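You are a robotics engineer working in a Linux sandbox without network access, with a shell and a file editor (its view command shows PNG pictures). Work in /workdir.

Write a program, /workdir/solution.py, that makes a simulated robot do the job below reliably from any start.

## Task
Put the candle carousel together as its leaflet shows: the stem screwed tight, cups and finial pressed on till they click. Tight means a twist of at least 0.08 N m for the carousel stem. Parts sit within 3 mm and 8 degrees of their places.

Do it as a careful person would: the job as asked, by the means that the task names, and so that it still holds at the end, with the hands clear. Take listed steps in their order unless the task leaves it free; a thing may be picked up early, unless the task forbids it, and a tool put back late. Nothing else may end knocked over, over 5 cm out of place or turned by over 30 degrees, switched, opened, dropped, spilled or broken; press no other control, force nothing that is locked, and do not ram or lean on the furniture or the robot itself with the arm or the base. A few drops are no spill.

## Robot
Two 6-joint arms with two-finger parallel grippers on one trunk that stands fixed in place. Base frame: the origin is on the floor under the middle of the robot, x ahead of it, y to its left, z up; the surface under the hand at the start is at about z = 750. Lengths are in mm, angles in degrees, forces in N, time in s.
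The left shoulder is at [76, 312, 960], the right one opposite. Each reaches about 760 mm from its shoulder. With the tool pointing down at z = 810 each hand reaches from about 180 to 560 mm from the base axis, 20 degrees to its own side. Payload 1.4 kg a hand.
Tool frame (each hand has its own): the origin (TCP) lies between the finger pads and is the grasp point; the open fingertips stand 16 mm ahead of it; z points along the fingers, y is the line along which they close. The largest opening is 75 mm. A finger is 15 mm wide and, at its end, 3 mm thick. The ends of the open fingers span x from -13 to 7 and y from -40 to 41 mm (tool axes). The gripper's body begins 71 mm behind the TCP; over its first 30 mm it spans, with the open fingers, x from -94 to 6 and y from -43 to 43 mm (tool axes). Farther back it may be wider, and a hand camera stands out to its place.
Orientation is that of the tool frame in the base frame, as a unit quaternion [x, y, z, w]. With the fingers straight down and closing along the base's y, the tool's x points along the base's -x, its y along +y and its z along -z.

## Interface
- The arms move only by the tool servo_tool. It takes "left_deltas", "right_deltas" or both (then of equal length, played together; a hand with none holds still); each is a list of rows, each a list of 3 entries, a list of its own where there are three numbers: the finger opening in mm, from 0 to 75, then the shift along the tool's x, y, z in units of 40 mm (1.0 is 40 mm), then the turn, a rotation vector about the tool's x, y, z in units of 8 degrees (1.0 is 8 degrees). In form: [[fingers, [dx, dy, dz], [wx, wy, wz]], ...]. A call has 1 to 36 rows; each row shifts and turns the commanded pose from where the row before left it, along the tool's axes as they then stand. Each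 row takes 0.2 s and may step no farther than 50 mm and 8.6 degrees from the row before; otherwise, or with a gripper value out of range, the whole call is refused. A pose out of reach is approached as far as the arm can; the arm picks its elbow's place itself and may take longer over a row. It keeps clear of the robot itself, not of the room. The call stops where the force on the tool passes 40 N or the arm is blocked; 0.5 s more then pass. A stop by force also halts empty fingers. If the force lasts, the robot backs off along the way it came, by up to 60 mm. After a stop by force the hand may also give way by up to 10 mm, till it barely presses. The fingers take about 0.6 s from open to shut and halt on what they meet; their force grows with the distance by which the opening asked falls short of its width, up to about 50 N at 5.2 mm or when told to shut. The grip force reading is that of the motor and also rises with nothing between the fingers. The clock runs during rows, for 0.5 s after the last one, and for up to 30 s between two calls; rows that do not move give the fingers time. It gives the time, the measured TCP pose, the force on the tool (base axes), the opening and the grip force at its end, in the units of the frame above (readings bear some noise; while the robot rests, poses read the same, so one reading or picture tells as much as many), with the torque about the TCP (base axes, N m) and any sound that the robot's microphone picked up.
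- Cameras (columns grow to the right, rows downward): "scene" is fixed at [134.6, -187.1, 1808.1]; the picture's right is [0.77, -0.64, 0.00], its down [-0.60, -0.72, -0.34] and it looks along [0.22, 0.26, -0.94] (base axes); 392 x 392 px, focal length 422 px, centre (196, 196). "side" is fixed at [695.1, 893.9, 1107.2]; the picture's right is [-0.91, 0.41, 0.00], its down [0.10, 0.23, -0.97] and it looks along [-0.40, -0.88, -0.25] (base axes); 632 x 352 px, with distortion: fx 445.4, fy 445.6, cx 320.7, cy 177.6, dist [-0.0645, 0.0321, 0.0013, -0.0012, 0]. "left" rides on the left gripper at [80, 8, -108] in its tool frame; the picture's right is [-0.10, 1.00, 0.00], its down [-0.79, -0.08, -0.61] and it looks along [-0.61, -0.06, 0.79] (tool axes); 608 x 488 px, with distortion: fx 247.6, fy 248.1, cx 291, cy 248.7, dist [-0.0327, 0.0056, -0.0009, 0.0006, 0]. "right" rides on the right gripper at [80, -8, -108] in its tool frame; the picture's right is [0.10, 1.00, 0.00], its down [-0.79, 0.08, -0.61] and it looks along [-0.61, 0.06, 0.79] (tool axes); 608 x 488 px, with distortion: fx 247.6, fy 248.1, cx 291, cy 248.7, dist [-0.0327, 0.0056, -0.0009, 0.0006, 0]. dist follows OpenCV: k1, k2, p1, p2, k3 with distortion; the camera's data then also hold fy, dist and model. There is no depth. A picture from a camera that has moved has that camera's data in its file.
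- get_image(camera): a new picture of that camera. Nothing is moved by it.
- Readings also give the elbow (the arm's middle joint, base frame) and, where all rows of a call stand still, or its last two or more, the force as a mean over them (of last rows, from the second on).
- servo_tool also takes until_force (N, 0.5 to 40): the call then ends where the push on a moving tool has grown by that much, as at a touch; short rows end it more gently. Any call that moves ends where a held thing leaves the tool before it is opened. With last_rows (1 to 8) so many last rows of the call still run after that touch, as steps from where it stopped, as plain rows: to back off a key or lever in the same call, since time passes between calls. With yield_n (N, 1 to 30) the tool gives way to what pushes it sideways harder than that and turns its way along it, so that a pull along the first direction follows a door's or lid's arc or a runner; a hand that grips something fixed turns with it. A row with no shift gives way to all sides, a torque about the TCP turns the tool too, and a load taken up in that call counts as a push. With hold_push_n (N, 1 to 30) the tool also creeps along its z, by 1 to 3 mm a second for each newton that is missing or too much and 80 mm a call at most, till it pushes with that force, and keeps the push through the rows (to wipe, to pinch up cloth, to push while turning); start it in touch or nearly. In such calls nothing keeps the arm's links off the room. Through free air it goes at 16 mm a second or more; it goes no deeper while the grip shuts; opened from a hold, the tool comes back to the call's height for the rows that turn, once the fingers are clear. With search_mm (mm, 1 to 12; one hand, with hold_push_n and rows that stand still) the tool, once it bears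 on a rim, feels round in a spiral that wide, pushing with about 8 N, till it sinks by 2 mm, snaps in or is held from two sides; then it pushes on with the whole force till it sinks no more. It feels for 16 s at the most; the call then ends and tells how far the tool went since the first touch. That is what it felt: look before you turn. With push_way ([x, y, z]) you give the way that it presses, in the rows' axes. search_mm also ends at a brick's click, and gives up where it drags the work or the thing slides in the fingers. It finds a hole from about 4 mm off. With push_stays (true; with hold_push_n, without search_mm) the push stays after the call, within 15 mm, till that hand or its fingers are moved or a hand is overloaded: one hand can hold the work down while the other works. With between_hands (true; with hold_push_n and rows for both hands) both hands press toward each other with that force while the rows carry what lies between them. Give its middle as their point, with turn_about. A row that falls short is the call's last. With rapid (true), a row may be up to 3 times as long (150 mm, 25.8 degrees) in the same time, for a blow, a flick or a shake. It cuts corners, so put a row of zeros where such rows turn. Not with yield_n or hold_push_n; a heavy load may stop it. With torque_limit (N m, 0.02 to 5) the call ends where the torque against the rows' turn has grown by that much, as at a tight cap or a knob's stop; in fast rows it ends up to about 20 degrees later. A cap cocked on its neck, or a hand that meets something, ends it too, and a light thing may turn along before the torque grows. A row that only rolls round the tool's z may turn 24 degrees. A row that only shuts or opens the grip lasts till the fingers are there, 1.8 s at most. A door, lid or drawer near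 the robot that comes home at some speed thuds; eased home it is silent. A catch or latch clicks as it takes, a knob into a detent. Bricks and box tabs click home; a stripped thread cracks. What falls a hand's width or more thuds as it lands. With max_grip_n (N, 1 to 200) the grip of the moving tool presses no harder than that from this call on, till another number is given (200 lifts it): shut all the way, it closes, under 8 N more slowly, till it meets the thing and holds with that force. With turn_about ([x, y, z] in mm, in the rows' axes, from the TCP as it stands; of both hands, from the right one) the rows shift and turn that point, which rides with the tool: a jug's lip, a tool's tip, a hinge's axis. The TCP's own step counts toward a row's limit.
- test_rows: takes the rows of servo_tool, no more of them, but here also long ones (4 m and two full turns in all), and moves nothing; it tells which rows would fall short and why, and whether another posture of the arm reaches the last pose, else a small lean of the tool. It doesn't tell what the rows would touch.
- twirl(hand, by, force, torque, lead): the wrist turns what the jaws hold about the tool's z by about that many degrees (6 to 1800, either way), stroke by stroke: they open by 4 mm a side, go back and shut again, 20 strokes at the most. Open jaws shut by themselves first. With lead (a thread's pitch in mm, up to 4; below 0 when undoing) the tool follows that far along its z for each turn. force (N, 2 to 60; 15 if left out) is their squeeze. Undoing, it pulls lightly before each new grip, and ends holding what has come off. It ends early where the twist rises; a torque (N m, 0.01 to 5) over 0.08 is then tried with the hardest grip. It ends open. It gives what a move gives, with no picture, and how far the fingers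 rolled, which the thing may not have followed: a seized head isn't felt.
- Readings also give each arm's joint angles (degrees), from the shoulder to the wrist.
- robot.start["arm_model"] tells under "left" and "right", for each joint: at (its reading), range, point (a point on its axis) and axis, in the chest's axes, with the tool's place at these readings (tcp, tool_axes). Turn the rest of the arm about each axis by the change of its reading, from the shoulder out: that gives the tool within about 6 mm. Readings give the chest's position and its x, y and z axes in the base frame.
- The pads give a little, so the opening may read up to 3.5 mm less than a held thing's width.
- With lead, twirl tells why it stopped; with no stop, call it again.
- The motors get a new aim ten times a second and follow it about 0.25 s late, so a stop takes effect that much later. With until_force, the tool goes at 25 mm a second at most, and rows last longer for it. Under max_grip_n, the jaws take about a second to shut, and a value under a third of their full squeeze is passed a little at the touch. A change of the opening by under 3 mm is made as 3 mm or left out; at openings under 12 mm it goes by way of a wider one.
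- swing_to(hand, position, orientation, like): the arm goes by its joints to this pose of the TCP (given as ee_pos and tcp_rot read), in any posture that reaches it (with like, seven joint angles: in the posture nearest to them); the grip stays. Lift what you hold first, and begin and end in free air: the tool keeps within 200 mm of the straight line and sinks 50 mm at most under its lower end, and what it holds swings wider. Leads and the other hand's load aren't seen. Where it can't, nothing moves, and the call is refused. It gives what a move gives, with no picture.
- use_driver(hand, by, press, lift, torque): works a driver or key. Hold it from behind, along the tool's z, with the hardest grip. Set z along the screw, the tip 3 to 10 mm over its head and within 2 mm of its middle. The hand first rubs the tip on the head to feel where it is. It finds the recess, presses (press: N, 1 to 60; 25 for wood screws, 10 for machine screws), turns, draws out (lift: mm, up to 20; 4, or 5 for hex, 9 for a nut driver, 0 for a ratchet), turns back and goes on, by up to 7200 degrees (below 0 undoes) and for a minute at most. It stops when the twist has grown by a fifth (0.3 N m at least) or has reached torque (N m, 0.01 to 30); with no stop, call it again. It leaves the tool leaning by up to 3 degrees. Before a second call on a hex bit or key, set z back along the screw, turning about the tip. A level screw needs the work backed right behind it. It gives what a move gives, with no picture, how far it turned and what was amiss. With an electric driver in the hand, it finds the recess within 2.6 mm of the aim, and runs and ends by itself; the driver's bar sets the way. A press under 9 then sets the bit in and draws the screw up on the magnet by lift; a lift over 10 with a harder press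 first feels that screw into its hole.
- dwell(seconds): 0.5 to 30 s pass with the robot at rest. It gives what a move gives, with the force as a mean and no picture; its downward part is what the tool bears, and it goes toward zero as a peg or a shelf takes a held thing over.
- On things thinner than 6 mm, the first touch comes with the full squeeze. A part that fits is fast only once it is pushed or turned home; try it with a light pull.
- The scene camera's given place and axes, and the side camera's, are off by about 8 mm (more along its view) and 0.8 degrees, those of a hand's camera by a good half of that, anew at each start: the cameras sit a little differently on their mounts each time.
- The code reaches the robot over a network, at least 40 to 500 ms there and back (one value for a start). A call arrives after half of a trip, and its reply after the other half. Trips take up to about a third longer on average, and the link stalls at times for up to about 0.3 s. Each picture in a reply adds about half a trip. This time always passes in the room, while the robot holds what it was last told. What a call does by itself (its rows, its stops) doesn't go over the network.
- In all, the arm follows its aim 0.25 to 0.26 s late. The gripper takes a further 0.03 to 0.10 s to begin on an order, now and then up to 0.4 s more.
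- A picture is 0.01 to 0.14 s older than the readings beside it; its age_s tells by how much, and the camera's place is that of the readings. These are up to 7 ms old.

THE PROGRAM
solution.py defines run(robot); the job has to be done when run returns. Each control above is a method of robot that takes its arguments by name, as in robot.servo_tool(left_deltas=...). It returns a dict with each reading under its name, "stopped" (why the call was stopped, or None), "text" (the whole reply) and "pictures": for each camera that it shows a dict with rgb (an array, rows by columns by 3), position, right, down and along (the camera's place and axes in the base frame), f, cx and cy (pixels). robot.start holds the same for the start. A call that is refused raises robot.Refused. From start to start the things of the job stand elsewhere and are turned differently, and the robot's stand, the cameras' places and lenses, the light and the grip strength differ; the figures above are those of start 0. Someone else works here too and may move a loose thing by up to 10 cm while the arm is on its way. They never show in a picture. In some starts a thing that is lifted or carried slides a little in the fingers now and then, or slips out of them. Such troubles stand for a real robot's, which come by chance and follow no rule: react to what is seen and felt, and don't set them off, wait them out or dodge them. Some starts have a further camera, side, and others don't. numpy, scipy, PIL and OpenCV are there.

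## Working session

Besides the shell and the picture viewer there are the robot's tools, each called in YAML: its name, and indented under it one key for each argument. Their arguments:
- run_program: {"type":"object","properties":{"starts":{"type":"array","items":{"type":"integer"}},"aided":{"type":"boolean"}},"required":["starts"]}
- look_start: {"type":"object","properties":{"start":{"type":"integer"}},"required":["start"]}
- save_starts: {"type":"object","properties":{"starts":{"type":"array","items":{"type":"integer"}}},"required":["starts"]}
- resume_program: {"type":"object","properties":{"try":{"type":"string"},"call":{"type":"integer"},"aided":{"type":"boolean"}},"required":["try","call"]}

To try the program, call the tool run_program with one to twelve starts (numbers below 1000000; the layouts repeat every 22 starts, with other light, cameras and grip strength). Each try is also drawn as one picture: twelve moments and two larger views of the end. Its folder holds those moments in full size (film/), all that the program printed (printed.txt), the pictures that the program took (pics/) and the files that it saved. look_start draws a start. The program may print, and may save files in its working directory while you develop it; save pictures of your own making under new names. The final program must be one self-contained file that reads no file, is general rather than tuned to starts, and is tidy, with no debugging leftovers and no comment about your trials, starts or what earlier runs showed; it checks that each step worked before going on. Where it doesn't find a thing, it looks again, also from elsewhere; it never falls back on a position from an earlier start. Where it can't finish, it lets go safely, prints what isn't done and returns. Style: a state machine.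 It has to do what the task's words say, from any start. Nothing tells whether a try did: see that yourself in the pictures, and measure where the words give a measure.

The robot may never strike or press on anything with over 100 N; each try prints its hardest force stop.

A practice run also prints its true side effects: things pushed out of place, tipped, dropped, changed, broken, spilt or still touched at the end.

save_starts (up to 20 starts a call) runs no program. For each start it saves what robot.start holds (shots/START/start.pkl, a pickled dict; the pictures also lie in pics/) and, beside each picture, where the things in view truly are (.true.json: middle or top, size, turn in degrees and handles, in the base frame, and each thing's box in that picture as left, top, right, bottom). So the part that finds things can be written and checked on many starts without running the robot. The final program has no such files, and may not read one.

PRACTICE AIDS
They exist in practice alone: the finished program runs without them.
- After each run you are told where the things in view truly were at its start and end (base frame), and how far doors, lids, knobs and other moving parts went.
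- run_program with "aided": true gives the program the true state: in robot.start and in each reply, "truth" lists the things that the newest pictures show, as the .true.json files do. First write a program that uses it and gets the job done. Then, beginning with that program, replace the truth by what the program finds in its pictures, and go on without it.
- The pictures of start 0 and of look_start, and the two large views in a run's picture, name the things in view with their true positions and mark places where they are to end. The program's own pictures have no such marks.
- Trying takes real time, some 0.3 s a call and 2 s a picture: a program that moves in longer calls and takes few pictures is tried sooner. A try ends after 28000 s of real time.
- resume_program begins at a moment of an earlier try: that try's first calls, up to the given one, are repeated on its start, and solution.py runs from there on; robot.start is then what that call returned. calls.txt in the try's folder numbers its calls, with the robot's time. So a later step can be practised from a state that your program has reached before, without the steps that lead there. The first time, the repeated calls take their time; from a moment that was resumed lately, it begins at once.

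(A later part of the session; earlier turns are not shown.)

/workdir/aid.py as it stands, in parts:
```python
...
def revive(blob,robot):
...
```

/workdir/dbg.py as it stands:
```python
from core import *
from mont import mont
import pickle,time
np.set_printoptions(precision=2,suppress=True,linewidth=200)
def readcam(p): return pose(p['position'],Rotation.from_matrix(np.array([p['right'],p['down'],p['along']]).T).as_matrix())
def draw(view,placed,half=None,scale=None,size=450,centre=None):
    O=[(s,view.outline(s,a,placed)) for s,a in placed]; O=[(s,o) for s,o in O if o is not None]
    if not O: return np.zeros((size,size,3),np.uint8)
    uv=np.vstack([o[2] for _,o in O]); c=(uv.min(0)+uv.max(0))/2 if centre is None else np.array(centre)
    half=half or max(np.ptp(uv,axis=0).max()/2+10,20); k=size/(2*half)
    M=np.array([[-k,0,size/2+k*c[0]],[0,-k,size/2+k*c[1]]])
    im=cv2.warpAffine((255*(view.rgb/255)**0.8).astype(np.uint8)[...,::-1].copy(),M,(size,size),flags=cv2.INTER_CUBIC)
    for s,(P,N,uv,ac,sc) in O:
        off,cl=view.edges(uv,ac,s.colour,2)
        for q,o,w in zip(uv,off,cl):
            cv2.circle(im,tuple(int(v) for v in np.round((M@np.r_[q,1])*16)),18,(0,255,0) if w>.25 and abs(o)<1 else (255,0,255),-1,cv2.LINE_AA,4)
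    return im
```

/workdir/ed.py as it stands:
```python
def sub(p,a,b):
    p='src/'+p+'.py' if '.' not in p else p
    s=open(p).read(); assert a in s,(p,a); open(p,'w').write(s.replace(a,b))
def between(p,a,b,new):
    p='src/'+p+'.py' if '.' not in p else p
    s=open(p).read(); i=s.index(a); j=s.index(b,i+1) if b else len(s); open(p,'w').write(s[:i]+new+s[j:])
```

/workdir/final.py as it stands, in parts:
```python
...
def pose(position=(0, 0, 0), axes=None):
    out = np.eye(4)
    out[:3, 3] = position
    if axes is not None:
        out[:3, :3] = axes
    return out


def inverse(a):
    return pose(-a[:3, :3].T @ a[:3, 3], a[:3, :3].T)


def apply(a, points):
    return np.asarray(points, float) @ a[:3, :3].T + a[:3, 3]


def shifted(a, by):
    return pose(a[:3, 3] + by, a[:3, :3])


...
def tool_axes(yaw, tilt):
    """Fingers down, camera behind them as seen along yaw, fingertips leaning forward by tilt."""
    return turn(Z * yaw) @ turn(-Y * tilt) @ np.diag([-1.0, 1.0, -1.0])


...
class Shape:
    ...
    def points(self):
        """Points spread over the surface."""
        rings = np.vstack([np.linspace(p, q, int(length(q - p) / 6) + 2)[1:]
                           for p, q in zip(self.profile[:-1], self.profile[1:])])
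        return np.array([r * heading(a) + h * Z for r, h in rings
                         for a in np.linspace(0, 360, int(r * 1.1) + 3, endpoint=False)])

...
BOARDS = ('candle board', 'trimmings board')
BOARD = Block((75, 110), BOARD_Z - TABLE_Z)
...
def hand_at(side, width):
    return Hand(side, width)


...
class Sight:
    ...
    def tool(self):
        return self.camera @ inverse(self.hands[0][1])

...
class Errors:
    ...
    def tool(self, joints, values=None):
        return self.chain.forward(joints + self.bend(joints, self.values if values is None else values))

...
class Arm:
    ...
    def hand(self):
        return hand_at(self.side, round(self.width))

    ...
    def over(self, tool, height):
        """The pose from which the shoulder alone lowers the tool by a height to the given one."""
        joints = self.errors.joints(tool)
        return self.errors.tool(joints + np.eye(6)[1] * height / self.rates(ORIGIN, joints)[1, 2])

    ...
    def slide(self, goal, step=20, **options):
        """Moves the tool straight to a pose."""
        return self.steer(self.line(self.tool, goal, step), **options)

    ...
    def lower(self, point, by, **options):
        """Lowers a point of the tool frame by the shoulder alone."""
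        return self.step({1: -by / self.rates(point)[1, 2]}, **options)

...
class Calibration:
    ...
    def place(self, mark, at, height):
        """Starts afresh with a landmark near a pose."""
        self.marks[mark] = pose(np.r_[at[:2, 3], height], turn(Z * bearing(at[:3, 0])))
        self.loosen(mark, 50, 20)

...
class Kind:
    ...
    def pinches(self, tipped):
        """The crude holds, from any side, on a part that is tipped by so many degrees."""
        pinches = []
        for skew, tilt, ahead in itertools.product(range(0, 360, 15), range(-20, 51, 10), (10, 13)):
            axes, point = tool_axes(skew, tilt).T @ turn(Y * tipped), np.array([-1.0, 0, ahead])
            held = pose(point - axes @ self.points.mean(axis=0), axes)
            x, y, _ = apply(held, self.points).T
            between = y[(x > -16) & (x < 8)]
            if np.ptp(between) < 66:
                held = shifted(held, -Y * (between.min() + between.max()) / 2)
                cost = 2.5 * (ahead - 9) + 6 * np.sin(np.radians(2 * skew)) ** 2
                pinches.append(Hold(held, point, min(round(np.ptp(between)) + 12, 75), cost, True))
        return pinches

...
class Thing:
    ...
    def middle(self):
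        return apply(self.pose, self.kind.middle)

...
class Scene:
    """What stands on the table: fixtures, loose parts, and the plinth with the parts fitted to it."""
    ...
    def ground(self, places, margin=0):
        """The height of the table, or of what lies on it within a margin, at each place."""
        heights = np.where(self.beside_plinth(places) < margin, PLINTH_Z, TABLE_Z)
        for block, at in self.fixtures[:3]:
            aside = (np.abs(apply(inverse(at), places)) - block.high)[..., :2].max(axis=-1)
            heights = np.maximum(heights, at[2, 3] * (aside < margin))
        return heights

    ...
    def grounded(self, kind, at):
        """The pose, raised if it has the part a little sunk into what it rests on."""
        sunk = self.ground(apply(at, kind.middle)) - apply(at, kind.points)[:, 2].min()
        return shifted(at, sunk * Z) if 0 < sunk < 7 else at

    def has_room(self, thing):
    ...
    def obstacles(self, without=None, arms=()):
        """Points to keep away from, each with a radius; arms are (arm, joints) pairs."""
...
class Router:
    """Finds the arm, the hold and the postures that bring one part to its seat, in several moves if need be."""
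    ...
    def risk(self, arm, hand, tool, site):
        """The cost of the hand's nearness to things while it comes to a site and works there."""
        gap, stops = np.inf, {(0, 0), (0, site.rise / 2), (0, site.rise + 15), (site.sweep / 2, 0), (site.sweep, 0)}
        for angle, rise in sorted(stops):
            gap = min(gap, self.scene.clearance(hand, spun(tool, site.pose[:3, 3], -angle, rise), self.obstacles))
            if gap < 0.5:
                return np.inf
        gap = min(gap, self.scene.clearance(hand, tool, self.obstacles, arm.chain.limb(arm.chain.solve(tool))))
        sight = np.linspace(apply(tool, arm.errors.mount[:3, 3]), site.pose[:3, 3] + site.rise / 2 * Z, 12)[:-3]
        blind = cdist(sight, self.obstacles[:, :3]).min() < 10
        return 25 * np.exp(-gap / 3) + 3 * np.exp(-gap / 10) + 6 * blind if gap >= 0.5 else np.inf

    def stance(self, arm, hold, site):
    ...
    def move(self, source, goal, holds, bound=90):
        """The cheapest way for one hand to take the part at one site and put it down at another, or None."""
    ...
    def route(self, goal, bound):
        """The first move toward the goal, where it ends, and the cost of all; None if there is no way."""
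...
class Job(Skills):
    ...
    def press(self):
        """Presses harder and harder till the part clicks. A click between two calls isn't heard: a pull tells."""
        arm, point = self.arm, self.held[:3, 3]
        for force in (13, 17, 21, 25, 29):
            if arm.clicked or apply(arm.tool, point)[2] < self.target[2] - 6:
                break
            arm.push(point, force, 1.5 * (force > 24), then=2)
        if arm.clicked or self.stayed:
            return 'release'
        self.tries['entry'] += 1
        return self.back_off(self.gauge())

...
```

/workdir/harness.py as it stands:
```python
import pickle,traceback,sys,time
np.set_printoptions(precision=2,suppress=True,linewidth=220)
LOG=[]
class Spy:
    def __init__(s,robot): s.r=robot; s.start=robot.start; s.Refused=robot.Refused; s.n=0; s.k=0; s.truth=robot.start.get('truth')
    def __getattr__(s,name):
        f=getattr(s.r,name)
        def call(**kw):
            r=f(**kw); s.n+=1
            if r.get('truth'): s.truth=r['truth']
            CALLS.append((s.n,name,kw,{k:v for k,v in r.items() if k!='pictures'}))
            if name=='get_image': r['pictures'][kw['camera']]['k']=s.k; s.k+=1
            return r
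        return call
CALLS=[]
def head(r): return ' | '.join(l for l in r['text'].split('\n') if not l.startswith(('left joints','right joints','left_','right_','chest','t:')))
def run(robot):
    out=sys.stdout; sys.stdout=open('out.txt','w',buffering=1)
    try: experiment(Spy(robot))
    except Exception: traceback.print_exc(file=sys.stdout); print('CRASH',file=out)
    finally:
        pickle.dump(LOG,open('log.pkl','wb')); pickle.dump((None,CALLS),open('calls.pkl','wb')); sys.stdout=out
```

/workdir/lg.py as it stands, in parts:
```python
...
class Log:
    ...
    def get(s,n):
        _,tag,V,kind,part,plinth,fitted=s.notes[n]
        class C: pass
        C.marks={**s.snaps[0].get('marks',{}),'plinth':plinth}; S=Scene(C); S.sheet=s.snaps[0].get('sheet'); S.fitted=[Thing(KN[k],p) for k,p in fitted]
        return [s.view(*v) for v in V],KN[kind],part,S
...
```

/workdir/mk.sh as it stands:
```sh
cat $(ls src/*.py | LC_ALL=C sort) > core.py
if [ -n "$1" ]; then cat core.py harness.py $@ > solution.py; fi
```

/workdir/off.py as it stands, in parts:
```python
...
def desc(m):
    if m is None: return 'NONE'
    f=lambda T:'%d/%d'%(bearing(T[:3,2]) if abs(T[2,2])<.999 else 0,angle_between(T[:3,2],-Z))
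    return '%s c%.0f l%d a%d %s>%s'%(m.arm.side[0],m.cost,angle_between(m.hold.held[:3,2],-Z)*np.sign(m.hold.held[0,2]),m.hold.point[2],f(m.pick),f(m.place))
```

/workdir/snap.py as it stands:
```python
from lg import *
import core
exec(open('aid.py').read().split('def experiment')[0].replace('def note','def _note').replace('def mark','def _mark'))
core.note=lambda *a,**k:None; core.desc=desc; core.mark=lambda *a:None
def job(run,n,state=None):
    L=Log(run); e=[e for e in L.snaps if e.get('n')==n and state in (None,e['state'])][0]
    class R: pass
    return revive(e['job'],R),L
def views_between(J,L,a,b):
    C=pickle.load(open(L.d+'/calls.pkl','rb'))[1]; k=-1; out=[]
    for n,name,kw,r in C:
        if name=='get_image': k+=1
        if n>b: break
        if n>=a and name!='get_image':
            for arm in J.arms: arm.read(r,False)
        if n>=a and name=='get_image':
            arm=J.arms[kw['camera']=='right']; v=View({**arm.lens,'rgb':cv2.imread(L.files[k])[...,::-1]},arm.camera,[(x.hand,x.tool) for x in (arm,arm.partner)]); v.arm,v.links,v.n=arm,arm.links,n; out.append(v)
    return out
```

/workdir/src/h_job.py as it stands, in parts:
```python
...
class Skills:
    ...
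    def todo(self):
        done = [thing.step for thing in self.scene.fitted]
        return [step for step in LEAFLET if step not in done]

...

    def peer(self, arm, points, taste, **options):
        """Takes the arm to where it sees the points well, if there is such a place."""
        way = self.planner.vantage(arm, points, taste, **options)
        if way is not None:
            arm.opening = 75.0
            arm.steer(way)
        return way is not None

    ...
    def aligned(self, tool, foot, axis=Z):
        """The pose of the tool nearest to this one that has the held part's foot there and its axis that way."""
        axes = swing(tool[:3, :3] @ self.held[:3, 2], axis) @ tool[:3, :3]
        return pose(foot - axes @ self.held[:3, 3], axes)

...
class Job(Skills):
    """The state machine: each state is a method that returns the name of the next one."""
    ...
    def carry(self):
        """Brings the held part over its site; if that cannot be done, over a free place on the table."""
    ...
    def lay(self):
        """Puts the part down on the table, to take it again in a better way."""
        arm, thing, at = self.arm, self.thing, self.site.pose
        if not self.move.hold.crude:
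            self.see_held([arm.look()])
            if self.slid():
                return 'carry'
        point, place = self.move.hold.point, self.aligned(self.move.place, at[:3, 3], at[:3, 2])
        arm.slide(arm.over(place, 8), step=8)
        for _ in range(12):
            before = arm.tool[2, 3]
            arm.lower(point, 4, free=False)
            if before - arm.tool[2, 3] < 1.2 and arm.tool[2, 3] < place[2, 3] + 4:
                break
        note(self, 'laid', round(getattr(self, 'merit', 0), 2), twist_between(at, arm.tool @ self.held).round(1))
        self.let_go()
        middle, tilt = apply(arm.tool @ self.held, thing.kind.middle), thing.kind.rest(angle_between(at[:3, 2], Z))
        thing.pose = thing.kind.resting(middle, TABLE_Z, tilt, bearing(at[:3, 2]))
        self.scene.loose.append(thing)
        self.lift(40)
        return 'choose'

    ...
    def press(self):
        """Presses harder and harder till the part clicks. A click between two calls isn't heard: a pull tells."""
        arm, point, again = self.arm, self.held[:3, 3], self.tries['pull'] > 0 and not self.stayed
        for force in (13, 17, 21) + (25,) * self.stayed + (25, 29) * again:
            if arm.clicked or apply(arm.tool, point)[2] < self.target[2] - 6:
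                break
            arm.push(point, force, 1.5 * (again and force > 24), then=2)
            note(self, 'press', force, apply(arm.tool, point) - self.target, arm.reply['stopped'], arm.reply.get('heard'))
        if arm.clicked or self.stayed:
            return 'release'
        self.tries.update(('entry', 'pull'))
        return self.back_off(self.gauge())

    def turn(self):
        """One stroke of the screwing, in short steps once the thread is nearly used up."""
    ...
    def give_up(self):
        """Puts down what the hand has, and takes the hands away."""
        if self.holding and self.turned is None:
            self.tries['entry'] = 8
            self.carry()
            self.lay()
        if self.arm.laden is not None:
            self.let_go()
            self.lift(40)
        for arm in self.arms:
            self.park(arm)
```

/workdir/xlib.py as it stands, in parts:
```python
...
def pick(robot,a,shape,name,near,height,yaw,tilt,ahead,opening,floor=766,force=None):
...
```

View /workdir/v1.png

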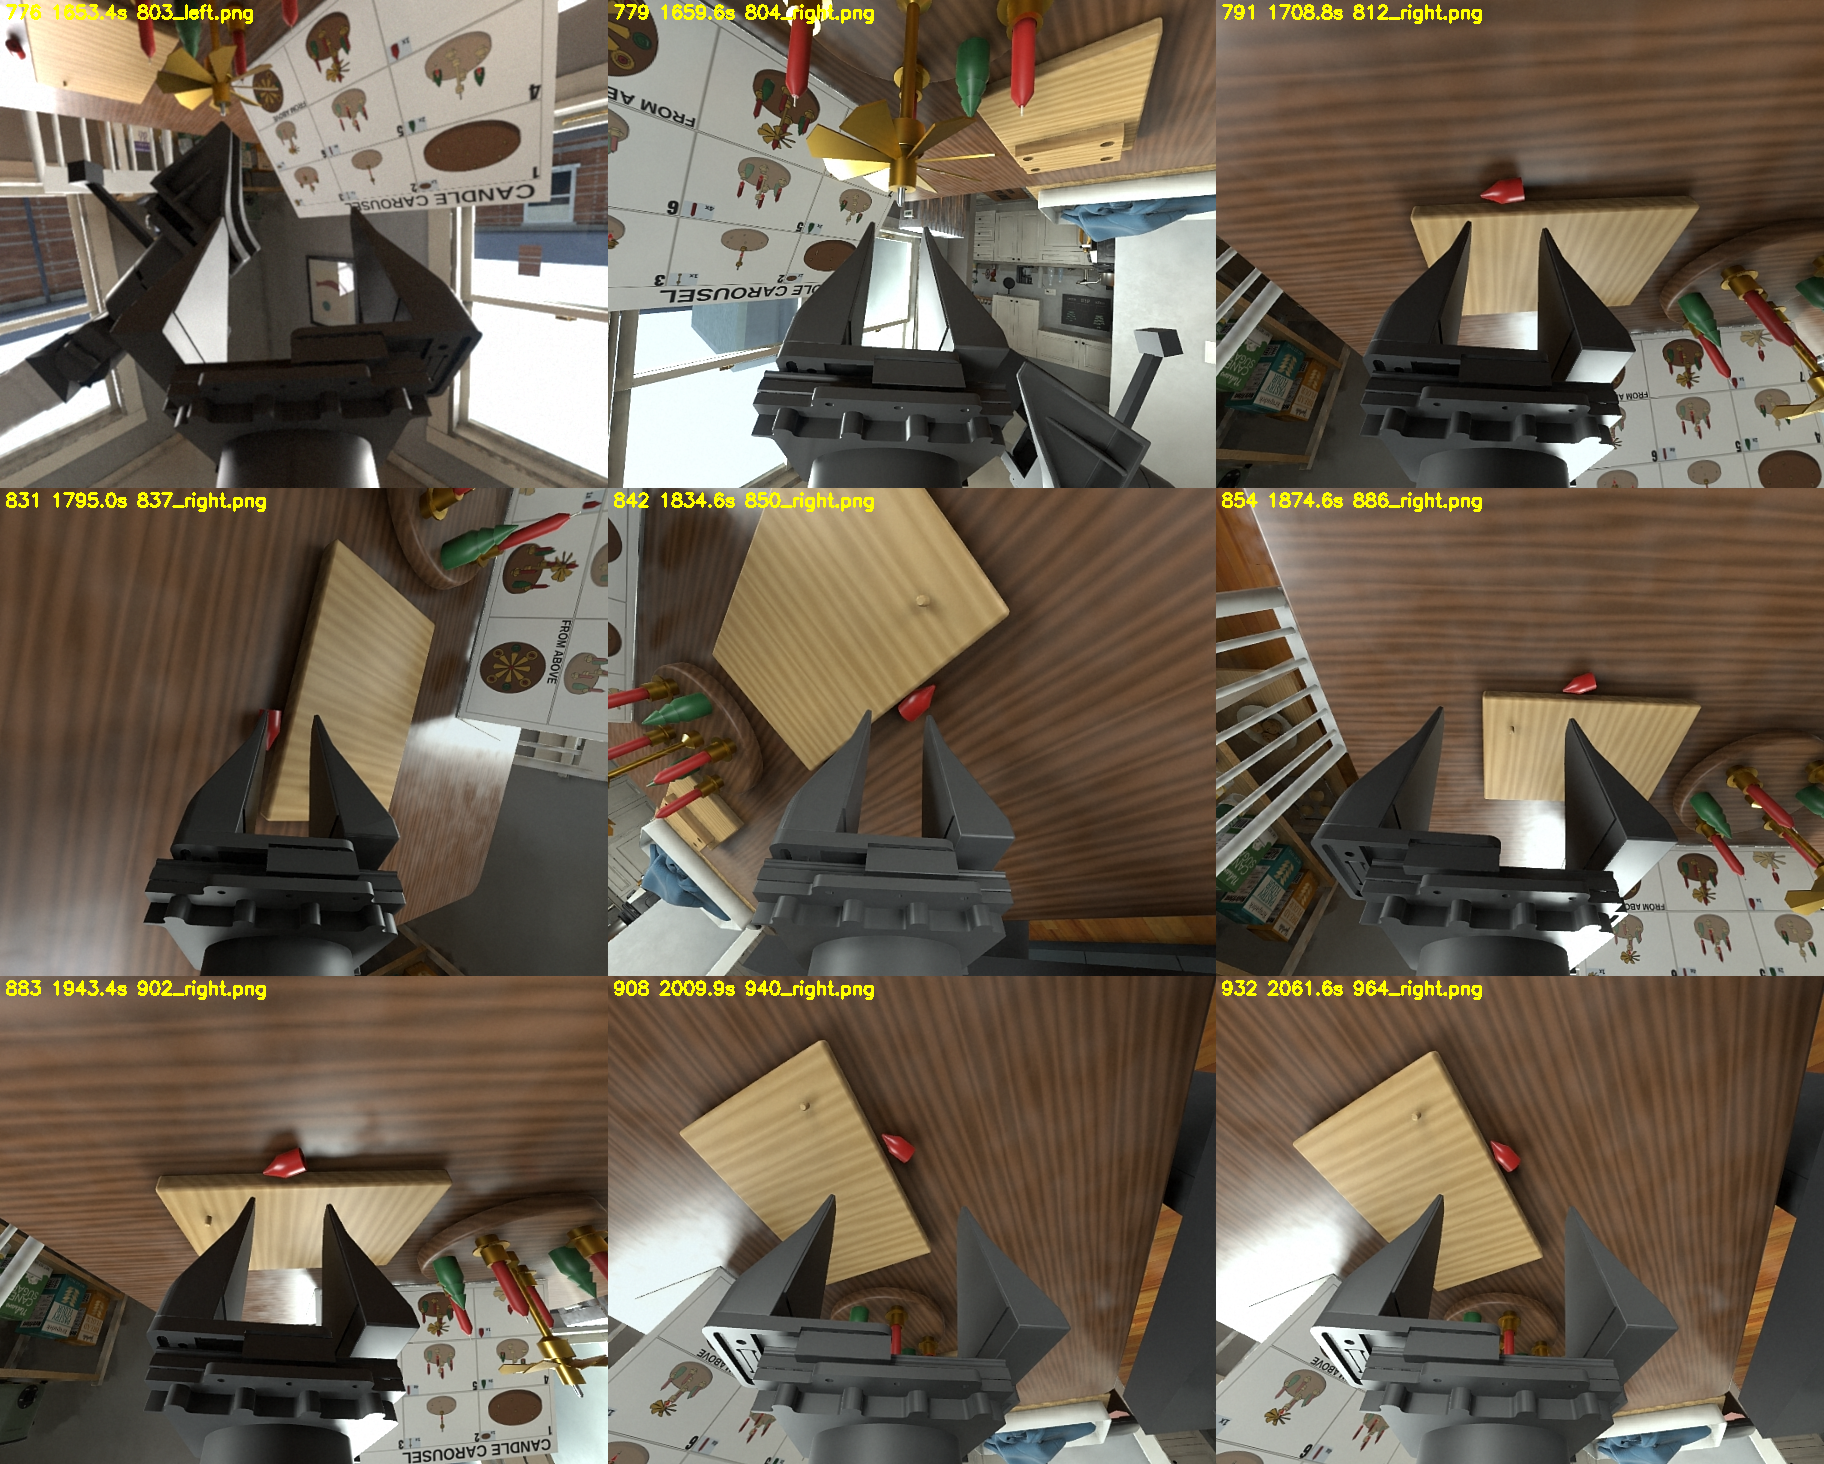

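```bash
cd /workdir; cat x15.py; cat x13.py | head -30; grep -n "class Hand" -A45 src/b_shapes.py; cat lg.py | head -30
```

```text
STOP=lambda job,state:job.robot.n>1700 or state=='relocate' or (len(job.scene.fitted)>2 and abs(job.scene.plinth[0,3]-534)<8 and abs(job.scene.plinth[1,3])<12)
STOP=lambda job,state:job.robot.n>1500 or job.tries['search']>25 or job.tries['recover']>10
class Resurvey(Job):
    done=False
    def choose(self):
        if not self.done and len(self.scene.fitted)==(7 if self.robot.start['left_ee_pos'][0]*10%2<1 else 11):
            self.done=True; note(self,'DROP resurvey'); return 'survey'
        return Job.choose(self)
def experiment(robot):
    try: Resurvey(robot).run()
    except SystemExit: pass
    print('end cpu',time.process_time())
200:class Hand:
201-    """The gripper at one opening as convex pieces in the tool frame, with the part that it carries."""
202-
203-    FINGER = [[(6.4, 16, 0, 2.5), (-6, 15, 0, 2.5), (-12, 6.5, 0, 4), (6.5, -15, 0, 7.5), (-29, -15, 0.5, 7.5)],
204-              [(6.5, -15, 0, 7.5), (-29, -15, 0.5, 7.5), (6.5, -56, 0, 26), (-56, -43, 2, 21), (-70, -56, 3, 26)]]
205-
206-    def __init__(self, side, width, load=None):
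207-        self.side, self.width = side, width
208-        pieces = [np.array([(x, sign * (width / 2 + y), z) for x, z, *ys in piece for y in ys])
209-                  for piece in self.FINGER for sign in (1, -1)]
210-        half, offset = max(45, width / 2 + 26), 8 if side == 'left' else -8
211-        pieces += [box((-96, 8), (-half, half), (-54, -101)), box((-78, -11), (-33, 33), (-101, -200)),
212-                   apply(pose([80, offset, -108], turn(-Y * 38)), box((-14, 14), (-17, 17), (-26, 2))),
213-                   box((-15, 85), (-16, 16), (-114, -144))]
214-        self.faces, points = [], [] if load is None else [load]
215-        for corners in pieces:
216-            hull = ConvexHull(corners)
217-            self.faces.append(np.unique(hull.equations.round(3), axis=0))
218-            for p, q in {tuple(sorted(pair)) for face in hull.simplices for pair in itertools.combinations(face, 2)}:
219-                points.append(np.linspace(corners[p], corners[q], int(length(corners[q] - corners[p]) / 12) + 2))
220-        self.points = np.unique(np.vstack(points).round(1), axis=0)
221-        if load is not None:
222-            ways = unit(np.delete(box((-1, 0, 1), (-1, 0, 1), (-1, 0, 1)), 13, axis=0))
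223-            self.faces.append(np.c_[ways, -(load @ ways.T).max(axis=0)])
224-        self.planes = np.vstack(self.faces)
225-        self.firsts = np.cumsum([0] + [len(faces) for faces in self.faces[:-1]])
226-
227-    def distance(self, points):
228-        """At least so far each point is from the hand; below zero inside it."""
229-        return np.maximum.reduceat(self.planes[:, :3] @ points.T + self.planes[:, 3:], self.firsts).min(axis=0)
230-
231-    def hides(self, eye, points, margin):
232-        """Which points the gripper hides from eye."""
233-        hidden = np.zeros(len(points), bool)
234-        for f in self.faces[:8]:
235-            gap, rate = f[:, :3] @ eye + f[:, 3] - margin, (points - eye) @ f[:, :3].T
236-            if gap.max() > 20:
237-                t = -gap / np.where(np.abs(rate) < 1e-9, 1e-9, rate)
238-                hidden |= np.where(rate < 0, t, 0).max(axis=1) < np.where(rate >= 0, t, 1).min(axis=1).clip(max=1)
239-        return hidden
240-
241-
242-@functools.lru_cache(maxsize=None)
243-def hand_at(side, width):
244-    return Hand(side, width)
245-
from dbg import *
import glob
KN={k.name:k for k in (STEMS,CUPS,TREES,CANDLES,WHEELS,FINIALS)}
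class Log:
    def __init__(s,run):
        s.d=sorted(glob.glob(f'runs/{run}*'))[0]; s.L=pickle.load(open(s.d+'/log.pkl','rb')); s.files=[f for f in sorted(glob.glob(s.d+'/pics/*.png'),key=lambda f:int(f.split('/')[-1].split('_')[0])) if '/000_' not in f]
        s.notes={e[0]:e for e in s.L if isinstance(e,tuple)}; s.snaps=[e for e in s.L if isinstance(e,dict)]
    def view(s,p,cam,hands):
        v=View({**p,'rgb':cv2.imread(s.files[p['k']])[...,::-1]},cam); v.hands=[(hand_at(sd,round(w)),m) for sd,w,m in hands]; return v
    def get(s,n):
        _,tag,V,kind,part,plinth,fitted=s.notes[n]
        class C: pass
        C.marks={**s.snaps[0].get('marks',{}),'plinth':plinth}; S=Scene(C); S.sheet=s.snaps[0].get('sheet'); S.fitted=[Thing(KN[k],p) for k,p in fitted]
        return [s.view(*v) for v in V],KN[kind],part,S
    def show(s,ns,out='v1.png',size=300,cols=4,half=None,all=True):
        ims=[]
        for n in ns:
            V,K,part,S=s.get(n)
            for v in V:
                c=v.project(apply(part,K.middle*0.5))[0]
                im=draw(v,Thing(K,part).shapes+(S.shapes() if all else []),half=half or 45*250/length(part[:3,3]-v.camera[:3,3]),centre=c,size=size); cv2.putText(im,str(n),(3,15),0,.5,(255,255,255),1); ims.append(im)
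        mont(ims,out,cols)
```

```bash
cd /workdir; grep -l "revive" *.py; cat > mkres.py <<'E'
import sys,base64,zlib,pickle,glob
run,n,state=sys.argv[1],int(sys.argv[2]),sys.argv[3]
from lg import *
L=Log(run); e=[e for e in L.snaps if e.get('n')==n and e['state']==state][0]
b=base64.b64encode(zlib.compress(e['job'],9)).decode()
open('xr.py','w').write('''
import base64,zlib
BLOB=%r
def experiment(robot):
    job=revive(zlib.decompress(base64.b64decode(BLOB)),robot); robot.n=%d
    job.stayed=False
    first=[%r]
    class Resumed(Job):
        def survey(self):
            return first.pop() if first else Job.survey(self)
    job.__class__=Resumed
    try: job.run()
    except SystemExit: pass
    print('end cpu',time.process_time())
'''%(b,n,state))
print(len(b))
E
python - <<'E'
from ed import *
sub('g_plan','''        blind = cdist(sight, self.obstacles[:, :3]).min() < 10
        return 25 * np.exp(-gap / 3) + 3 * np.exp(-gap / 10) + 6 * blind if gap >= 0.5 else np.inf
''','''        blind, points = cdist(sight, self.obstacles[:, :3]).min() < 10, apply(tool, hand.points)
        edgy = (self.scene.ground(points, 2.5) - points[:, 2]).max() > Scene.GRAZE + self.scene.slack
        return 25 * np.exp(-gap / 3) + 3 * np.exp(-gap / 10) + 6 * blind + 50 * edgy if gap >= 0.5 else np.inf
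''')
sub('f_scene','''        for skew, tilt, ahead in itertools.product(range(0, 360, 15), range(-20, 51, 10), (10, 13)):
            axes, point = tool_axes(skew, tilt).T @ turn(Y * tipped), np.array([-1.0, 0, ahead])
''','''        points = ((0, 0, 10), (0, 0, 13), (-3, 0, 10), (3, 0, 10))
        for skew, tilt, point in itertools.product(range(0, 360, 15), range(-20, 51, 10), np.array(points, float)):
            axes = tool_axes(skew, tilt).T @ turn(Y * tipped)
''')
sub('f_scene',"cost = 2.5 * (ahead - 9) + 6","cost = 2.5 * (point[2] - 9) + abs(point[0]) + 6")
E
sh mk.sh; export OMP_NUM_THREADS=1; cat > t84.py <<'E'
from snap import *
import time
for n in (795,818,825,846):
    J,L=job('042_start126',n,'choose'); J.stayed=False
    t=time.time(); thing=J.scene.loose[0]; J.step=J.todo[0]
    r=Router(J.scene,J.arms,thing).route(J.seat,300)
    print(n,thing.middle.round(1),thing.tilt, r and (desc(r[0]),r[0].hold.crude,r[0].hold.point,r[1].pose[:3,3].round(),r[2]),time.time()-t)
    if r:
        m=r[0]; pts=apply(m.pick,hand_at('right',m.hold.opening).points)
        print('  y.axis',m.pick[:3,1]@thing.pose[:3,2],'x',m.pick[:3,0].round(2),'z',m.pick[:3,2].round(2),'low',pts[:,2].min(),[round((J.scene.ground(pts,k)-pts[:,2]).max(),1) for k in range(0,8)])
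    print('  board local',apply(inverse(J.calibration.marks[BOARDS[1]]),thing.middle).round(1),BOARD.high)
E
python t84.py
```

```text
aid.py
snap.py
t54.py
t55.py
t56.py
t74.py
795 [ 380.9 -231.3  760.2] 89.101784795088 ('r c34 l-87 a10 17/10>165/9', True, array([-3.,  0., 10.]), array([320.,  73., 758.]), np.float64(114.48557311206511)) 19.443226099014282
  y.axis -0.9659258262890691 x [-0.98  0.11 -0.17] z [ 0.17  0.06 -0.98] low 750.8297907033425 [np.float64(-0.0), np.float64(-0.0), np.float64(-0.0), np.float64(-0.0), np.float64(8.3), np.float64(8.3), np.float64(8.3), np.float64(8.3)]
  board local [-85.  -41.2  -5.3] [ 75 110   0]
818 [ 378.6 -226.3  758.3] 88.96424256303138 ('r c28 l-92 a13 0/19>-97/2', True, array([ 0.,  0., 13.]), array([320.,  73., 758.]), np.float64(107.94007445967682)) 19.476546049118042
  y.axis -0.9659258262890698 x [-0.94  0.07 -0.34] z [ 0.34  0.01 -0.94] low 752.5724885575148 [np.float64(-2.6), np.float64(-2.6), np.float64(-2.6), np.float64(-2.6), np.float64(-2.6), np.float64(-2.6), np.float64(6.3), np.float64(6.3)]
  board local [-88.5 -36.9  -7.1] [ 75 110   0]
825 [ 387.  -226.7  768.8] 90.99760069659541 ('r c41 l-59 a10 62/36>29/59', False, array([-1.,  0., 10.]), array([511.,  60., 902.]), np.float64(40.70990342995247)) 1.239656686782837
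  y.axis 6.64483250841397e-18 x [-0.21  0.85  0.49] z [ 0.27  0.53 -0.81] low 756.8390493501552 [np.float64(-2.2), np.float64(-2.2), np.float64(-2.2), np.float64(-2.2), np.float64(-2.2), np.float64(-2.2), np.float64(-2.2), np.float64(-2.2)]
  board local [-86.  -37.8   3.7] [ 75 110   0]
846 [ 389.8 -226.2  763. ] 91.13816073634057 ('r c52 l-70 a13 39/36>49/69', False, array([-1.,  0., 13.]), array([511.,  60., 902.]), np.float64(52.243540071005114)) 2.4335148334503174
  y.axis -1.3252606805799219e-18 x [-0.2   0.93  0.31] z [ 0.46  0.37 -0.81] low 751.6586230256713 [np.float64(-1.7), np.float64(-1.7), np.float64(-1.7), np.float64(-1.7), np.float64(-1.7), np.float64(-1.7), np.float64(-1.7), np.float64(-1.7)]
  board local [-84.9 -37.3  -2. ] [ 75 110   0]
```

```bash
cd /workdir; export OMP_NUM_THREADS=1; python mkres.py 042_start126 795 choose; sh mk.sh aid.py x11.py xr.py; tail -14 solution.py | cut -c1-100
```

```text
32788

import base64,zlib
BLOB='eNrsvXk8ld8XP2qeJUQkEoXIPFNnH1PmWcg8O2QeMpTMyRSiKCUJkUil0nQ2ISohVKRBSRmSklIy3MOzj888fL/f3+t173
def experiment(robot):
    job=revive(zlib.decompress(base64.b64decode(BLOB)),robot); robot.n=795
    job.stayed=False
    first=['choose']
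    class Resumed(Job):
        def survey(self):
            return first.pop() if first else Job.survey(self)
    job.__class__=Resumed
    try: job.run()
    except SystemExit: pass
    print('end cpu',time.process_time())
```

resume_program:
  try: "042_start126"
  call: 795
  aided: true

```text
start 126: the program ran to its end; ended at 1813 s after 85 calls; force stops 0; side effects: cc wheel is still touched; cc finial is still touched; picture: runs/046_start126/film.png
truly, at the start (base frame, mm): carousel plinth middle [518.0, 49.0, 766.0], turned -80.0 degrees; carousel candle middle [422.0, 325.0, 798.0], turned 90.0 degrees; carousel candle middle [512.0, 325.0, 798.0], turned 90.0 degrees; carousel candle middle [422.0, 375.0, 798.0], turned 90.0 degrees; carousel candle middle [512.0, 375.0, 798.0], turned 90.0 degrees; wooden fir tree middle [507.0, -275.0, 795.0], turned -90.0 degrees; wooden fir tree middle [427.0, -225.0, 795.0], turned -90.0 degrees; vane wheel middle [467.0, -145.0, 776.0], turned -90.0 degrees; candle cup middle [427.0, 210.0, 780.0], turned 90.0 degrees; candle cup middle [473.0, 206.0, 780.0], turned -171.0 degrees; candle cup middle [427.0, 270.0, 780.0], turned 90.0 degrees; candle cup middle [507.0, 270.0, 780.0], turned 90.0 degrees; carousel stem middle [427.0, -275.0, 836.0], turned -90.0 degrees; finial middle [379.0, -238.0, 758.0], turned -171.0 degrees; candle board middle [467.0, 295.0, 767.0], turned 0.0 degrees; trimmings board middle [467.0, -195.0, 762.0], turned -180.0 degrees
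truly, at the end (base frame, mm): carousel plinth middle [519.0, 51.0, 766.0], turned -82.0 degrees; carousel candle middle [560.0, 104.0, 815.0], turned 60.0 degrees; carousel candle middle [478.0, -4.0, 815.0], turned 51.0 degrees; carousel candle middle [464.0, 92.0, 815.0], turned 119.0 degrees; carousel candle middle [573.0, 9.0, 815.0], turned 58.0 degrees; wooden fir tree middle [528.0, -19.0, 799.0], turned -71.0 degrees; wooden fir tree middle [509.0, 120.0, 799.0], turned -20.0 degrees; vane wheel middle [519.0, 51.0, 891.0], turned -42.0 degrees; candle cup middle [573.0, 10.0, 784.0], turned 88.0 degrees; candle cup middle [560.0, 105.0, 784.0], turned 20.0 degrees; candle cup middle [478.0, -4.0, 784.0], turned -24.0 degrees; candle cup middle [464.0, 92.0, 784.0], turned 58.0 degrees; carousel stem middle [519.0, 51.0, 841.0], turned -12.0 degrees; finial middle [519.0, 51.0, 920.0], turned 154.0 degrees; trimmings board middle [467.0, -195.0, 762.0], turned -180.0 degrees; candle carousel leaflet middle [760.0, 50.0, 883.0], turned -90.0 degrees
CRASH
```

```bash
cd /workdir; cut -c1-180 runs/046_start126/out.txt
```

```text
795 > survey cpu 0
795 > choose cpu 0
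795 choose finial [ 381. -231.  760.] 89 r c34 l-87 a10 17/10>165/9 [320.  73. 758.] 114 
795 > sight cpu 17
799 anchor trimmings board 0.84 [ 0.6  5.4 -0.6  0.4 -0.9  0.5] 
799  target finial 0.74 [-4.   2.5  0.8 -0.1 -0.   1.4] T [379, -238, 758] -171 90 P [518, 51] -82
799 > grasp cpu 20
801 anchor trimmings board 0.75 [ 1.9  1.4 -1.6 -0.4  0.2  0. ] 
801 anchor plinth 0.73 [-0.6  1.  -2.3 -0.4 -0.4  0.3] 
801  above 0.71 [ 0.3  0.2 -1.6  0.7  0.1 -0. ] T [379, -238, 758] -171 90 P [518, 51] -82
807 grip 30.2 11.8 
808 > carry cpu 21
810 > lay cpu 21
823 laid 0.54 [ 3.7  5.8  4.8  0.3 29.7  0.2] 
826 > choose cpu 21
826 choose finial [324.  66. 758.] 90 l c45 l-59 a13 90/30>-31/59 seat 45 
826 > sight cpu 22
829  target finial 0.73 [ 1.8 -7.5  2.7  0.3 -0.   1.3] T [333, 53, 758] -179 90 P [518, 51] -82
829 > grasp cpu 23
831  above 0.77 [-1.4 -1.9  1.5 -1.2 -0.  -0.5] T [333, 53, 758] -179 90 P [518, 51] -82
836 grip 14.9 49.9 
837 > carry cpu 23
838 > watch cpu 24
841 gauge m [0.64 0.84 0.5 ] miss [ 0.03  0.46 24.36] lean [-1.61  1.34] own [ 0.3 -1.5 -0.4] tilt [0.1, 0.3] T [520, 50, 941] 155 2 P [518, 51] -82
846 trim 0.24 [ 0.53  0.   16.62] 
851 gauge m [0.59 0.82 0.49] miss [0.2  0.   9.05] lean [ 1.46 -0.57] own [-1.5  0.6 -2.6] tilt [0.4, 0.3] T [521, 50, 926] 154 1 P [518, 51] -82
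854 gauge m [0.6  0.83 0.52] miss [ 0.5  -0.16  9.03] lean [0.11 0.34] own [-1.4 -0.3 -1.8] tilt [0.4, 0.3] T [521, 50, 926] 154 1 P [518, 51] -82
858 gauge m [0.6  0.82 0.46] miss [-0.59  0.69 17.71] lean [0.95 0.25] own [ 2.3 -1.4  2.8] tilt [0.7, 0.3] T [520, 50, 934] 154 1 P [518, 51] -82
861 trim 0.21 [-0.67 -0.01 15.51] 
865 gauge m [0.61 0.82 0.51] miss [-1.32 -1.35  9.2 ] lean [1.18 0.06] own [-0.3  1.1 -1.7] tilt [0.2, 0.2] T [519, 49, 926] 154 1 P [518, 51] -82
868 gauge m [0.59 0.83 0.5 ] miss [-1.14 -1.36  8.9 ] lean [0.72 0.41] own [-0.8  1.1 -1.5] tilt [0.4, 0.3] T [520, 49, 926] 154 1 P [519, 51] -82
872 gauge m [0.63 0.81 0.46] miss [-1.46 -0.67 19.09] lean [1.34 0.51] own [ 2.7 -1.1  3. ] tilt [0.7, 0.2] T [519, 49, 936] 154 1 P [519, 51] -82
876 trim 0.22 [-0.23  0.6  11.6 ] 
880 gauge m [0.61 0.78 0.54] miss [-2.33  1.21  2.89] lean [ 2.68 -1.03] own [-0.7  0.5 -1.6] tilt [0.2, 0.2] T [519, 51, 920] 154 2 P [519, 51] -82
880 > press cpu 35
Traceback (most recent call last):
  File "solution.py", line 2409, in run
    try: experiment(Spy(robot))
         ~~~~~~~~~~^^^^^^^^^^^^
  File "solution.py", line 2473, in experiment
    try: job.run()
         ~~~~~~~^^
  File "solution.py", line 1909, in run
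    state = getattr(self, state)()
  File "solution.py", line 2219, in press
    for force in (13, 17, 21) + (25,) * self.stayed + (25, 29) * again:
                                ~~~~~~^~~~~~~~~~~~~
TypeError: can't multiply sequence by non-int of type 'numpy.bool'
```

```bash
cd /workdir; python - <<'E'
from ed import *
sub('h_job','''        arm, point, again = self.arm, self.held[:3, 3], self.tries['pull'] > 0 and not self.stayed
        for force in (13, 17, 21) + (25,) * self.stayed + (25, 29) * again:
''','''        arm, point = self.arm, self.held[:3, 3]
        most = 25 if self.stayed else 29 if self.tries['pull'] else 21
        for force in range(13, most + 1, 4):
''')
sub('h_job',"1.5 * (again and force > 24)","1.5 * (force > 24 and not self.stayed)")
sub('h_job','''        point, place = self.move.hold.point, self.aligned(self.move.place, at[:3, 3], at[:3, 2])
        arm.slide(arm.over(place, 8), step=8)
        for _ in range(12):
            before = arm.tool[2, 3]
            arm.lower(point, 4, free=False)
            if before - arm.tool[2, 3] < 1.2 and arm.tool[2, 3] < place[2, 3] + 4:
                break
''','''        place = self.aligned(self.move.place, at[:3, 3], at[:3, 2])
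        arm.slide(arm.over(place, 8), step=8)
        self.touch_down(4, 12, place[2, 3] + 4)
''')
sub('h_job','''    def peer(self, arm, points''','''    def touch_down(self, step, count, under=np.inf):
        """Lowers the working hand step by step till it comes to rest under a height."""
        arm = self.arm
        for _ in range(count):
            before = arm.tool[2, 3]
            arm.lower(self.move.hold.point, step, free=False)
            if before - arm.tool[2, 3] < 0.3 * step and arm.tool[2, 3] < under:
                break

    def peer(self, arm, points''')
sub('h_job','''        """Puts down what the hand has, and takes the hands away."""
        if self.holding and self.turned is None:
            self.tries['entry'] = 8
            self.carry()
            self.lay()
''','''        """Puts down what the hand has, on a free place or else right where it is, and takes the hands away."""
        if self.holding and self.turned is None:
            if self.tries['give_up'] == 1:
                self.tries['entry'] = 8
                self.carry()
                self.lay()
            elif self.tries['give_up'] == 2:
                self.touch_down(8, 40)
''')
sub('f_scene','''        """The pose, raised if it has the part a little sunk into what it rests on."""
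        sunk = self.ground(apply(at, kind.middle)) - apply(at, kind.points)[:, 2].min()
        return shifted(at, sunk * Z) if 0 < sunk < 7 else at
''','''        """The pose, raised if the part is a little sunk into the ground, lowered if it lies on nothing."""
        points = apply(at, kind.points)
        sunk = self.ground(apply(at, kind.middle)) - points[:, 2].min()
        afloat = max((points[:, 2] - self.ground(points)).min() - 2, 0) * (at[2, 2] < 0.9)
        return shifted(at, (sunk if 0 < sunk < 7 else -afloat) * Z)
''')
E
grep -n "grounded" src/*.py; cat src/fz_find.py | sed -n 1,145p; sh mk.sh aid.py x11.py xr.py
```

```text
src/f_scene.py:210:    def grounded(self, kind, at):
src/fz_find.py:133:            thing.pose = self.scene.grounded(kind, thing.pose)
src/h_job.py:160:                    thing.pose = self.scene.grounded(thing.kind, fit.pose)
src/h_job.py:431:        thing.pose = scene.grounded(thing.kind, fit.pose)
# ---------------------------------------------------------------- finding things

def grid(middle, half):
    """Places 4 mm apart on the floor plan, in rows and columns."""
    xs, ys = (np.arange(-reach, reach + 1, 4) + at for at, reach in zip(middle, half))
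    return np.dstack([*np.meshgrid(xs, ys, indexing='ij'), np.zeros((len(xs), len(ys)))])


TABLE = grid((540, 0), (340, 500))


def votes(views, colour, places, shapes=()):
    """How much the views, above all the near ones, show a material at those places that no shape hides."""
    points, total, weights = places.reshape(-1, 3), 0, 0.03
    for view in views:
        weight = np.minimum(250 / np.linalg.norm(points - view.camera[:3, 3], axis=1), 1.3) ** 4
        weight = (weight * (view.shows(points) & view.reaches(points, shapes))).reshape(places.shape[:2])
        total += weight * sample(view.material(colour), view.project(points).reshape(*weight.shape, 2))
        weights += weight
    return total / weights


def find_patch(shares, block, yaws):
    """The score and the pose on the floor plan at which a block's footprint fits a map of the table best."""
    patch, best = grid((0, 0), [4 * int(block.size / 4 + 5)] * 2), (-np.inf, None)
    for yaw in yaws:
        gap = block.distance(patch @ turn(Z * yaw) - 5 * Z)
        inside, around = gap < 0, (gap > 0) & (gap < 20)
        kernel = inside / inside.sum() - around / around.sum()
        scores = cv2.filter2D(shares, -1, kernel, borderType=cv2.BORDER_REPLICATE)
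        if scores.max() > best[0]:
            best = scores.max(), pose(TABLE.reshape(-1, 3)[scores.argmax()], turn(Z * yaw))
    return best


def find_boards(views):
    """The poses of the board with the candles and of the other one; None if one is not seen."""
    wood, boards = votes(views, 'wood', TABLE + BOARD_Z * Z), []
    for _ in BOARDS:
        score, at = find_patch(wood, BOARD, range(0, 180, 6))
        if score < 0.45:
            return None
        at = Fit(views, [(BOARD, pose())], shifted(at, BOARD_Z * Z), [5, 5, 0.3, 0.05, 0.05, 3], search=False).pose
        wood[BOARD.distance(apply(inverse(at), TABLE + BOARD_Z * Z)) < 8] = 0
        boards.append(at)
    pairs = [(first @ pose(axes=turn(Z * yaw)), second) for first, second in (boards, boards[::-1]) for yaw in (0, 180)]
    over_rack = grid((0, 0), RACK.high) + 20 * Z
    return max(pairs, key=lambda pair: votes(views, 'red', apply(pair[0] @ RACK_PLACE, over_rack)).mean())


def find_sheet(views):
    """The pose of the leaflet, known by the line along its foot."""
    at = find_patch(votes(views, 'paper', TABLE + TABLE_Z * Z), SHEET_FOOT, range(-45, 46, 3))[1]
    return at @ pose([-SHEET_FOOT.high[0], 0, TABLE_Z]) @ SHEET_PLACE


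def find_carousel(view, scene):
    """A fit of the plinth with what is on it, wherever it stands; None if the view doesn't show it."""
    if not scene.fitted:
        fit = find_plinth(view)
        if fit and scene.plinth is not None and fit.pose[:3, 0] @ scene.plinth[:3, 0] < 0:
            fit.pose = fit.pose @ pose(axes=turn(Z * 180))
        return fit
    places = grid(scene.plinth[:2, 3], (140, 140)) + PLINTH_Z * Z
    stem = [cv2.GaussianBlur(votes([view], 'brass', places + height * Z), (0, 0), 1.5) for height in (8, 60, 103)]
    middle, spread = places.reshape(-1, 3)[np.min(stem, axis=0).argmax()], [4, 4, 3, 0.5, 0.5, 4]
    fits = [Fit([view], scene.features, pose(middle, turn(Z * yaw)), spread) for yaw in range(0, 360, 12)]
    fit = max(fits, key=lambda fit: fit.merit - angle_between(fit.pose[:3, 0], scene.plinth[:3, 0]) / 2000)
    return fit if fit.match > 0.5 else None


class Finder:
    """Looks for loose parts in some views; the parts that the scene already has are left aside."""

    def __init__(self, scene, views, places=TABLE):
        self.scene, self.views, self.places = scene, views, places

    def floor(self, kind, tilt, places, margin=0):
        """What a part would rest on; upright candles stand deep in their rack."""
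        ground = self.scene.ground(places, margin)
        return np.where((ground > PLINTH_Z + 5) & (kind is CANDLES and not tilt), BOARD_Z, ground)

    def leads(self, kind, tilt, count):
        """The places with most of the kind's material where a part at this rest would have it."""
        height = kind.resting(ORIGIN, 0, tilt, 0)[2] @ np.r_[kind.middle if tilt else Z * np.mean(kind.band), 1]
        places = self.places + (self.floor(kind, tilt, self.places) + height)[..., None] * Z
        shares = votes(self.views, kind.shape.colour, places, self.scene.screens())
        shares = cv2.GaussianBlur(shares, (0, 0), kind.reach / 9)
        peaks = np.flatnonzero((shares >= cv2.dilate(shares, np.ones((7, 7)))) & (shares > 0.06))
        peaks = places.reshape(-1, 3)[sorted(peaks, key=lambda i: -shares.flat[i])]
        colours = kind.shape.colour, 'pin'
        alike = [apply(at, shape.points) for shape, at in self.scene.shapes() if shape.colour in colours]
        gaps = cdist(peaks * [1, 1, 0.4], np.vstack(alike + [ORIGIN]) * [1, 1, 0.4]).min(axis=1)
        return peaks[gaps > 0.4 * kind.width][:count]

    def best_views(self, place, near):
        """Up to four views that show a place closely, and past the shapes near it."""
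        def rating(view):
            shown = view.shows(around) & view.reaches(around, near)
            return shown.mean() ** 2 / length(view.camera[:3, 3] - place)

        around = ring(place, 8, (0, 6))
        best = max(map(rating, self.views))
        return [view for view in sorted(self.views, key=rating)[-4:] if rating(view) >= 0.6 * best]

    def guesses(self, kind, tilt, place):
        """The poses that a part may have at one of its rests near a place: flat, or propped on an edge."""
        if tilt:
            turns = np.arange(0, 360, min(24, 700 / kind.shape.height))
        else:
            turns = range(0, 45, 9) if kind is WHEELS else [0]
        grounds = {float(self.floor(kind, tilt, place, margin)) for margin in (-9, 9)}
        flat = [kind.resting(place, ground, tilt, turned) for ground in grounds for turned in turns]
        propped = [self.scene.propped(kind, place, tilt, turned) for turned in turns if tilt]
        return flat + [at for at in propped if abs(angle_between(at[:3, 2], Z) - tilt) > 4]

    def identify(self, kind, tilt, place):
        """The best fit of a part at one of its rests near a place."""
        near = [(shape, at) for shape, at in self.scene.screens() if length(at[:3, 3] - place) < shape.size + 90]
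        views, spreads, rated = self.best_views(place, near), np.diag([4.0, 4, 0]), []
        for at in self.guesses(kind, tilt, place):
            scores, shifts = zip(*(match_colour([view], kind.members, at, near, spreads) for view in views))
            score = np.mean(scores) - 0.02 * length(np.std(shifts, axis=0))
            rated.append((score, shifted(at, np.mean(shifts, axis=0))))
        rated.sort(key=lambda guess: -guess[0])
        things = [Thing(kind, kind.fit(views, at, near).pose) for _, at in rated[:2]]
        alike = [(shape, at) for shape, at in near if shape.colour == kind.shape.colour]
        for thing in things:
            points = apply(thing.pose, kind.points[::4])
            thing.merit = np.mean([kind.fit([view], thing.pose, near, 2.5, True).merit
                                   - 0.4 * (1 - view.reaches(points, alike).mean()) for view in views])
            thing.merit -= 0.1 * (tilt > 0 and abs(thing.tilt - kind.rest(thing.tilt)) > 12)
            thing.pose = self.scene.grounded(kind, thing.pose)
        return max(things, key=lambda thing: thing.merit)

    def find(self, kind, count):
        """Adds up to so many parts of a kind to the scene, the clearest first."""
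        things = [self.identify(kind, tilt, place)
                  for tilt in kind.rests for place in self.leads(kind, tilt, count + 2)]
        for thing in sorted(things, key=lambda thing: -thing.merit):
            if count and thing.merit > 0.45 and self.scene.has_room(thing):
                self.scene.loose.append(thing)
                count -= 1
```

resume_program:
  try: "042_start126"
  call: 795
  aided: true

```text
start 126: the program ran to its end; ended at 1811 s after 73 calls; force stops 0; side effects: none; picture: runs/047_start126/film.png
truly, at the start (base frame, mm): carousel plinth middle [518.0, 49.0, 766.0], turned -80.0 degrees; carousel candle middle [422.0, 325.0, 798.0], turned 90.0 degrees; carousel candle middle [512.0, 325.0, 798.0], turned 90.0 degrees; carousel candle middle [422.0, 375.0, 798.0], turned 90.0 degrees; carousel candle middle [512.0, 375.0, 798.0], turned 90.0 degrees; wooden fir tree middle [507.0, -275.0, 795.0], turned -90.0 degrees; wooden fir tree middle [427.0, -225.0, 795.0], turned -90.0 degrees; vane wheel middle [467.0, -145.0, 776.0], turned -90.0 degrees; candle cup middle [427.0, 210.0, 780.0], turned 90.0 degrees; candle cup middle [473.0, 206.0, 780.0], turned -171.0 degrees; candle cup middle [427.0, 270.0, 780.0], turned 90.0 degrees; candle cup middle [507.0, 270.0, 780.0], turned 90.0 degrees; carousel stem middle [427.0, -275.0, 836.0], turned -90.0 degrees; finial middle [379.0, -238.0, 758.0], turned -171.0 degrees; candle board middle [467.0, 295.0, 767.0], turned 0.0 degrees; trimmings board middle [467.0, -195.0, 762.0], turned -180.0 degrees
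truly, at the end (base frame, mm): carousel plinth middle [519.0, 51.0, 766.0], turned -82.0 degrees; carousel candle middle [560.0, 104.0, 815.0], turned 60.0 degrees; carousel candle middle [478.0, -4.0, 815.0], turned 51.0 degrees; carousel candle middle [464.0, 92.0, 815.0], turned 119.0 degrees; carousel candle middle [573.0, 9.0, 815.0], turned 58.0 degrees; wooden fir tree middle [528.0, -19.0, 799.0], turned -71.0 degrees; wooden fir tree middle [509.0, 119.0, 799.0], turned -20.0 degrees; vane wheel middle [519.0, 51.0, 891.0], turned -42.0 degrees; candle cup middle [573.0, 10.0, 784.0], turned 88.0 degrees; candle cup middle [560.0, 105.0, 784.0], turned 20.0 degrees; candle cup middle [478.0, -4.0, 784.0], turned -24.0 degrees; candle cup middle [465.0, 92.0, 784.0], turned 58.0 degrees; carousel stem middle [519.0, 51.0, 841.0], turned -12.0 degrees; finial middle [519.0, 51.0, 917.0], turned 156.0 degrees; candle board middle [467.0, 295.0, 767.0], turned 0.0 degrees; trimmings board middle [467.0, -195.0, 762.0], turned -180.0 degrees
```

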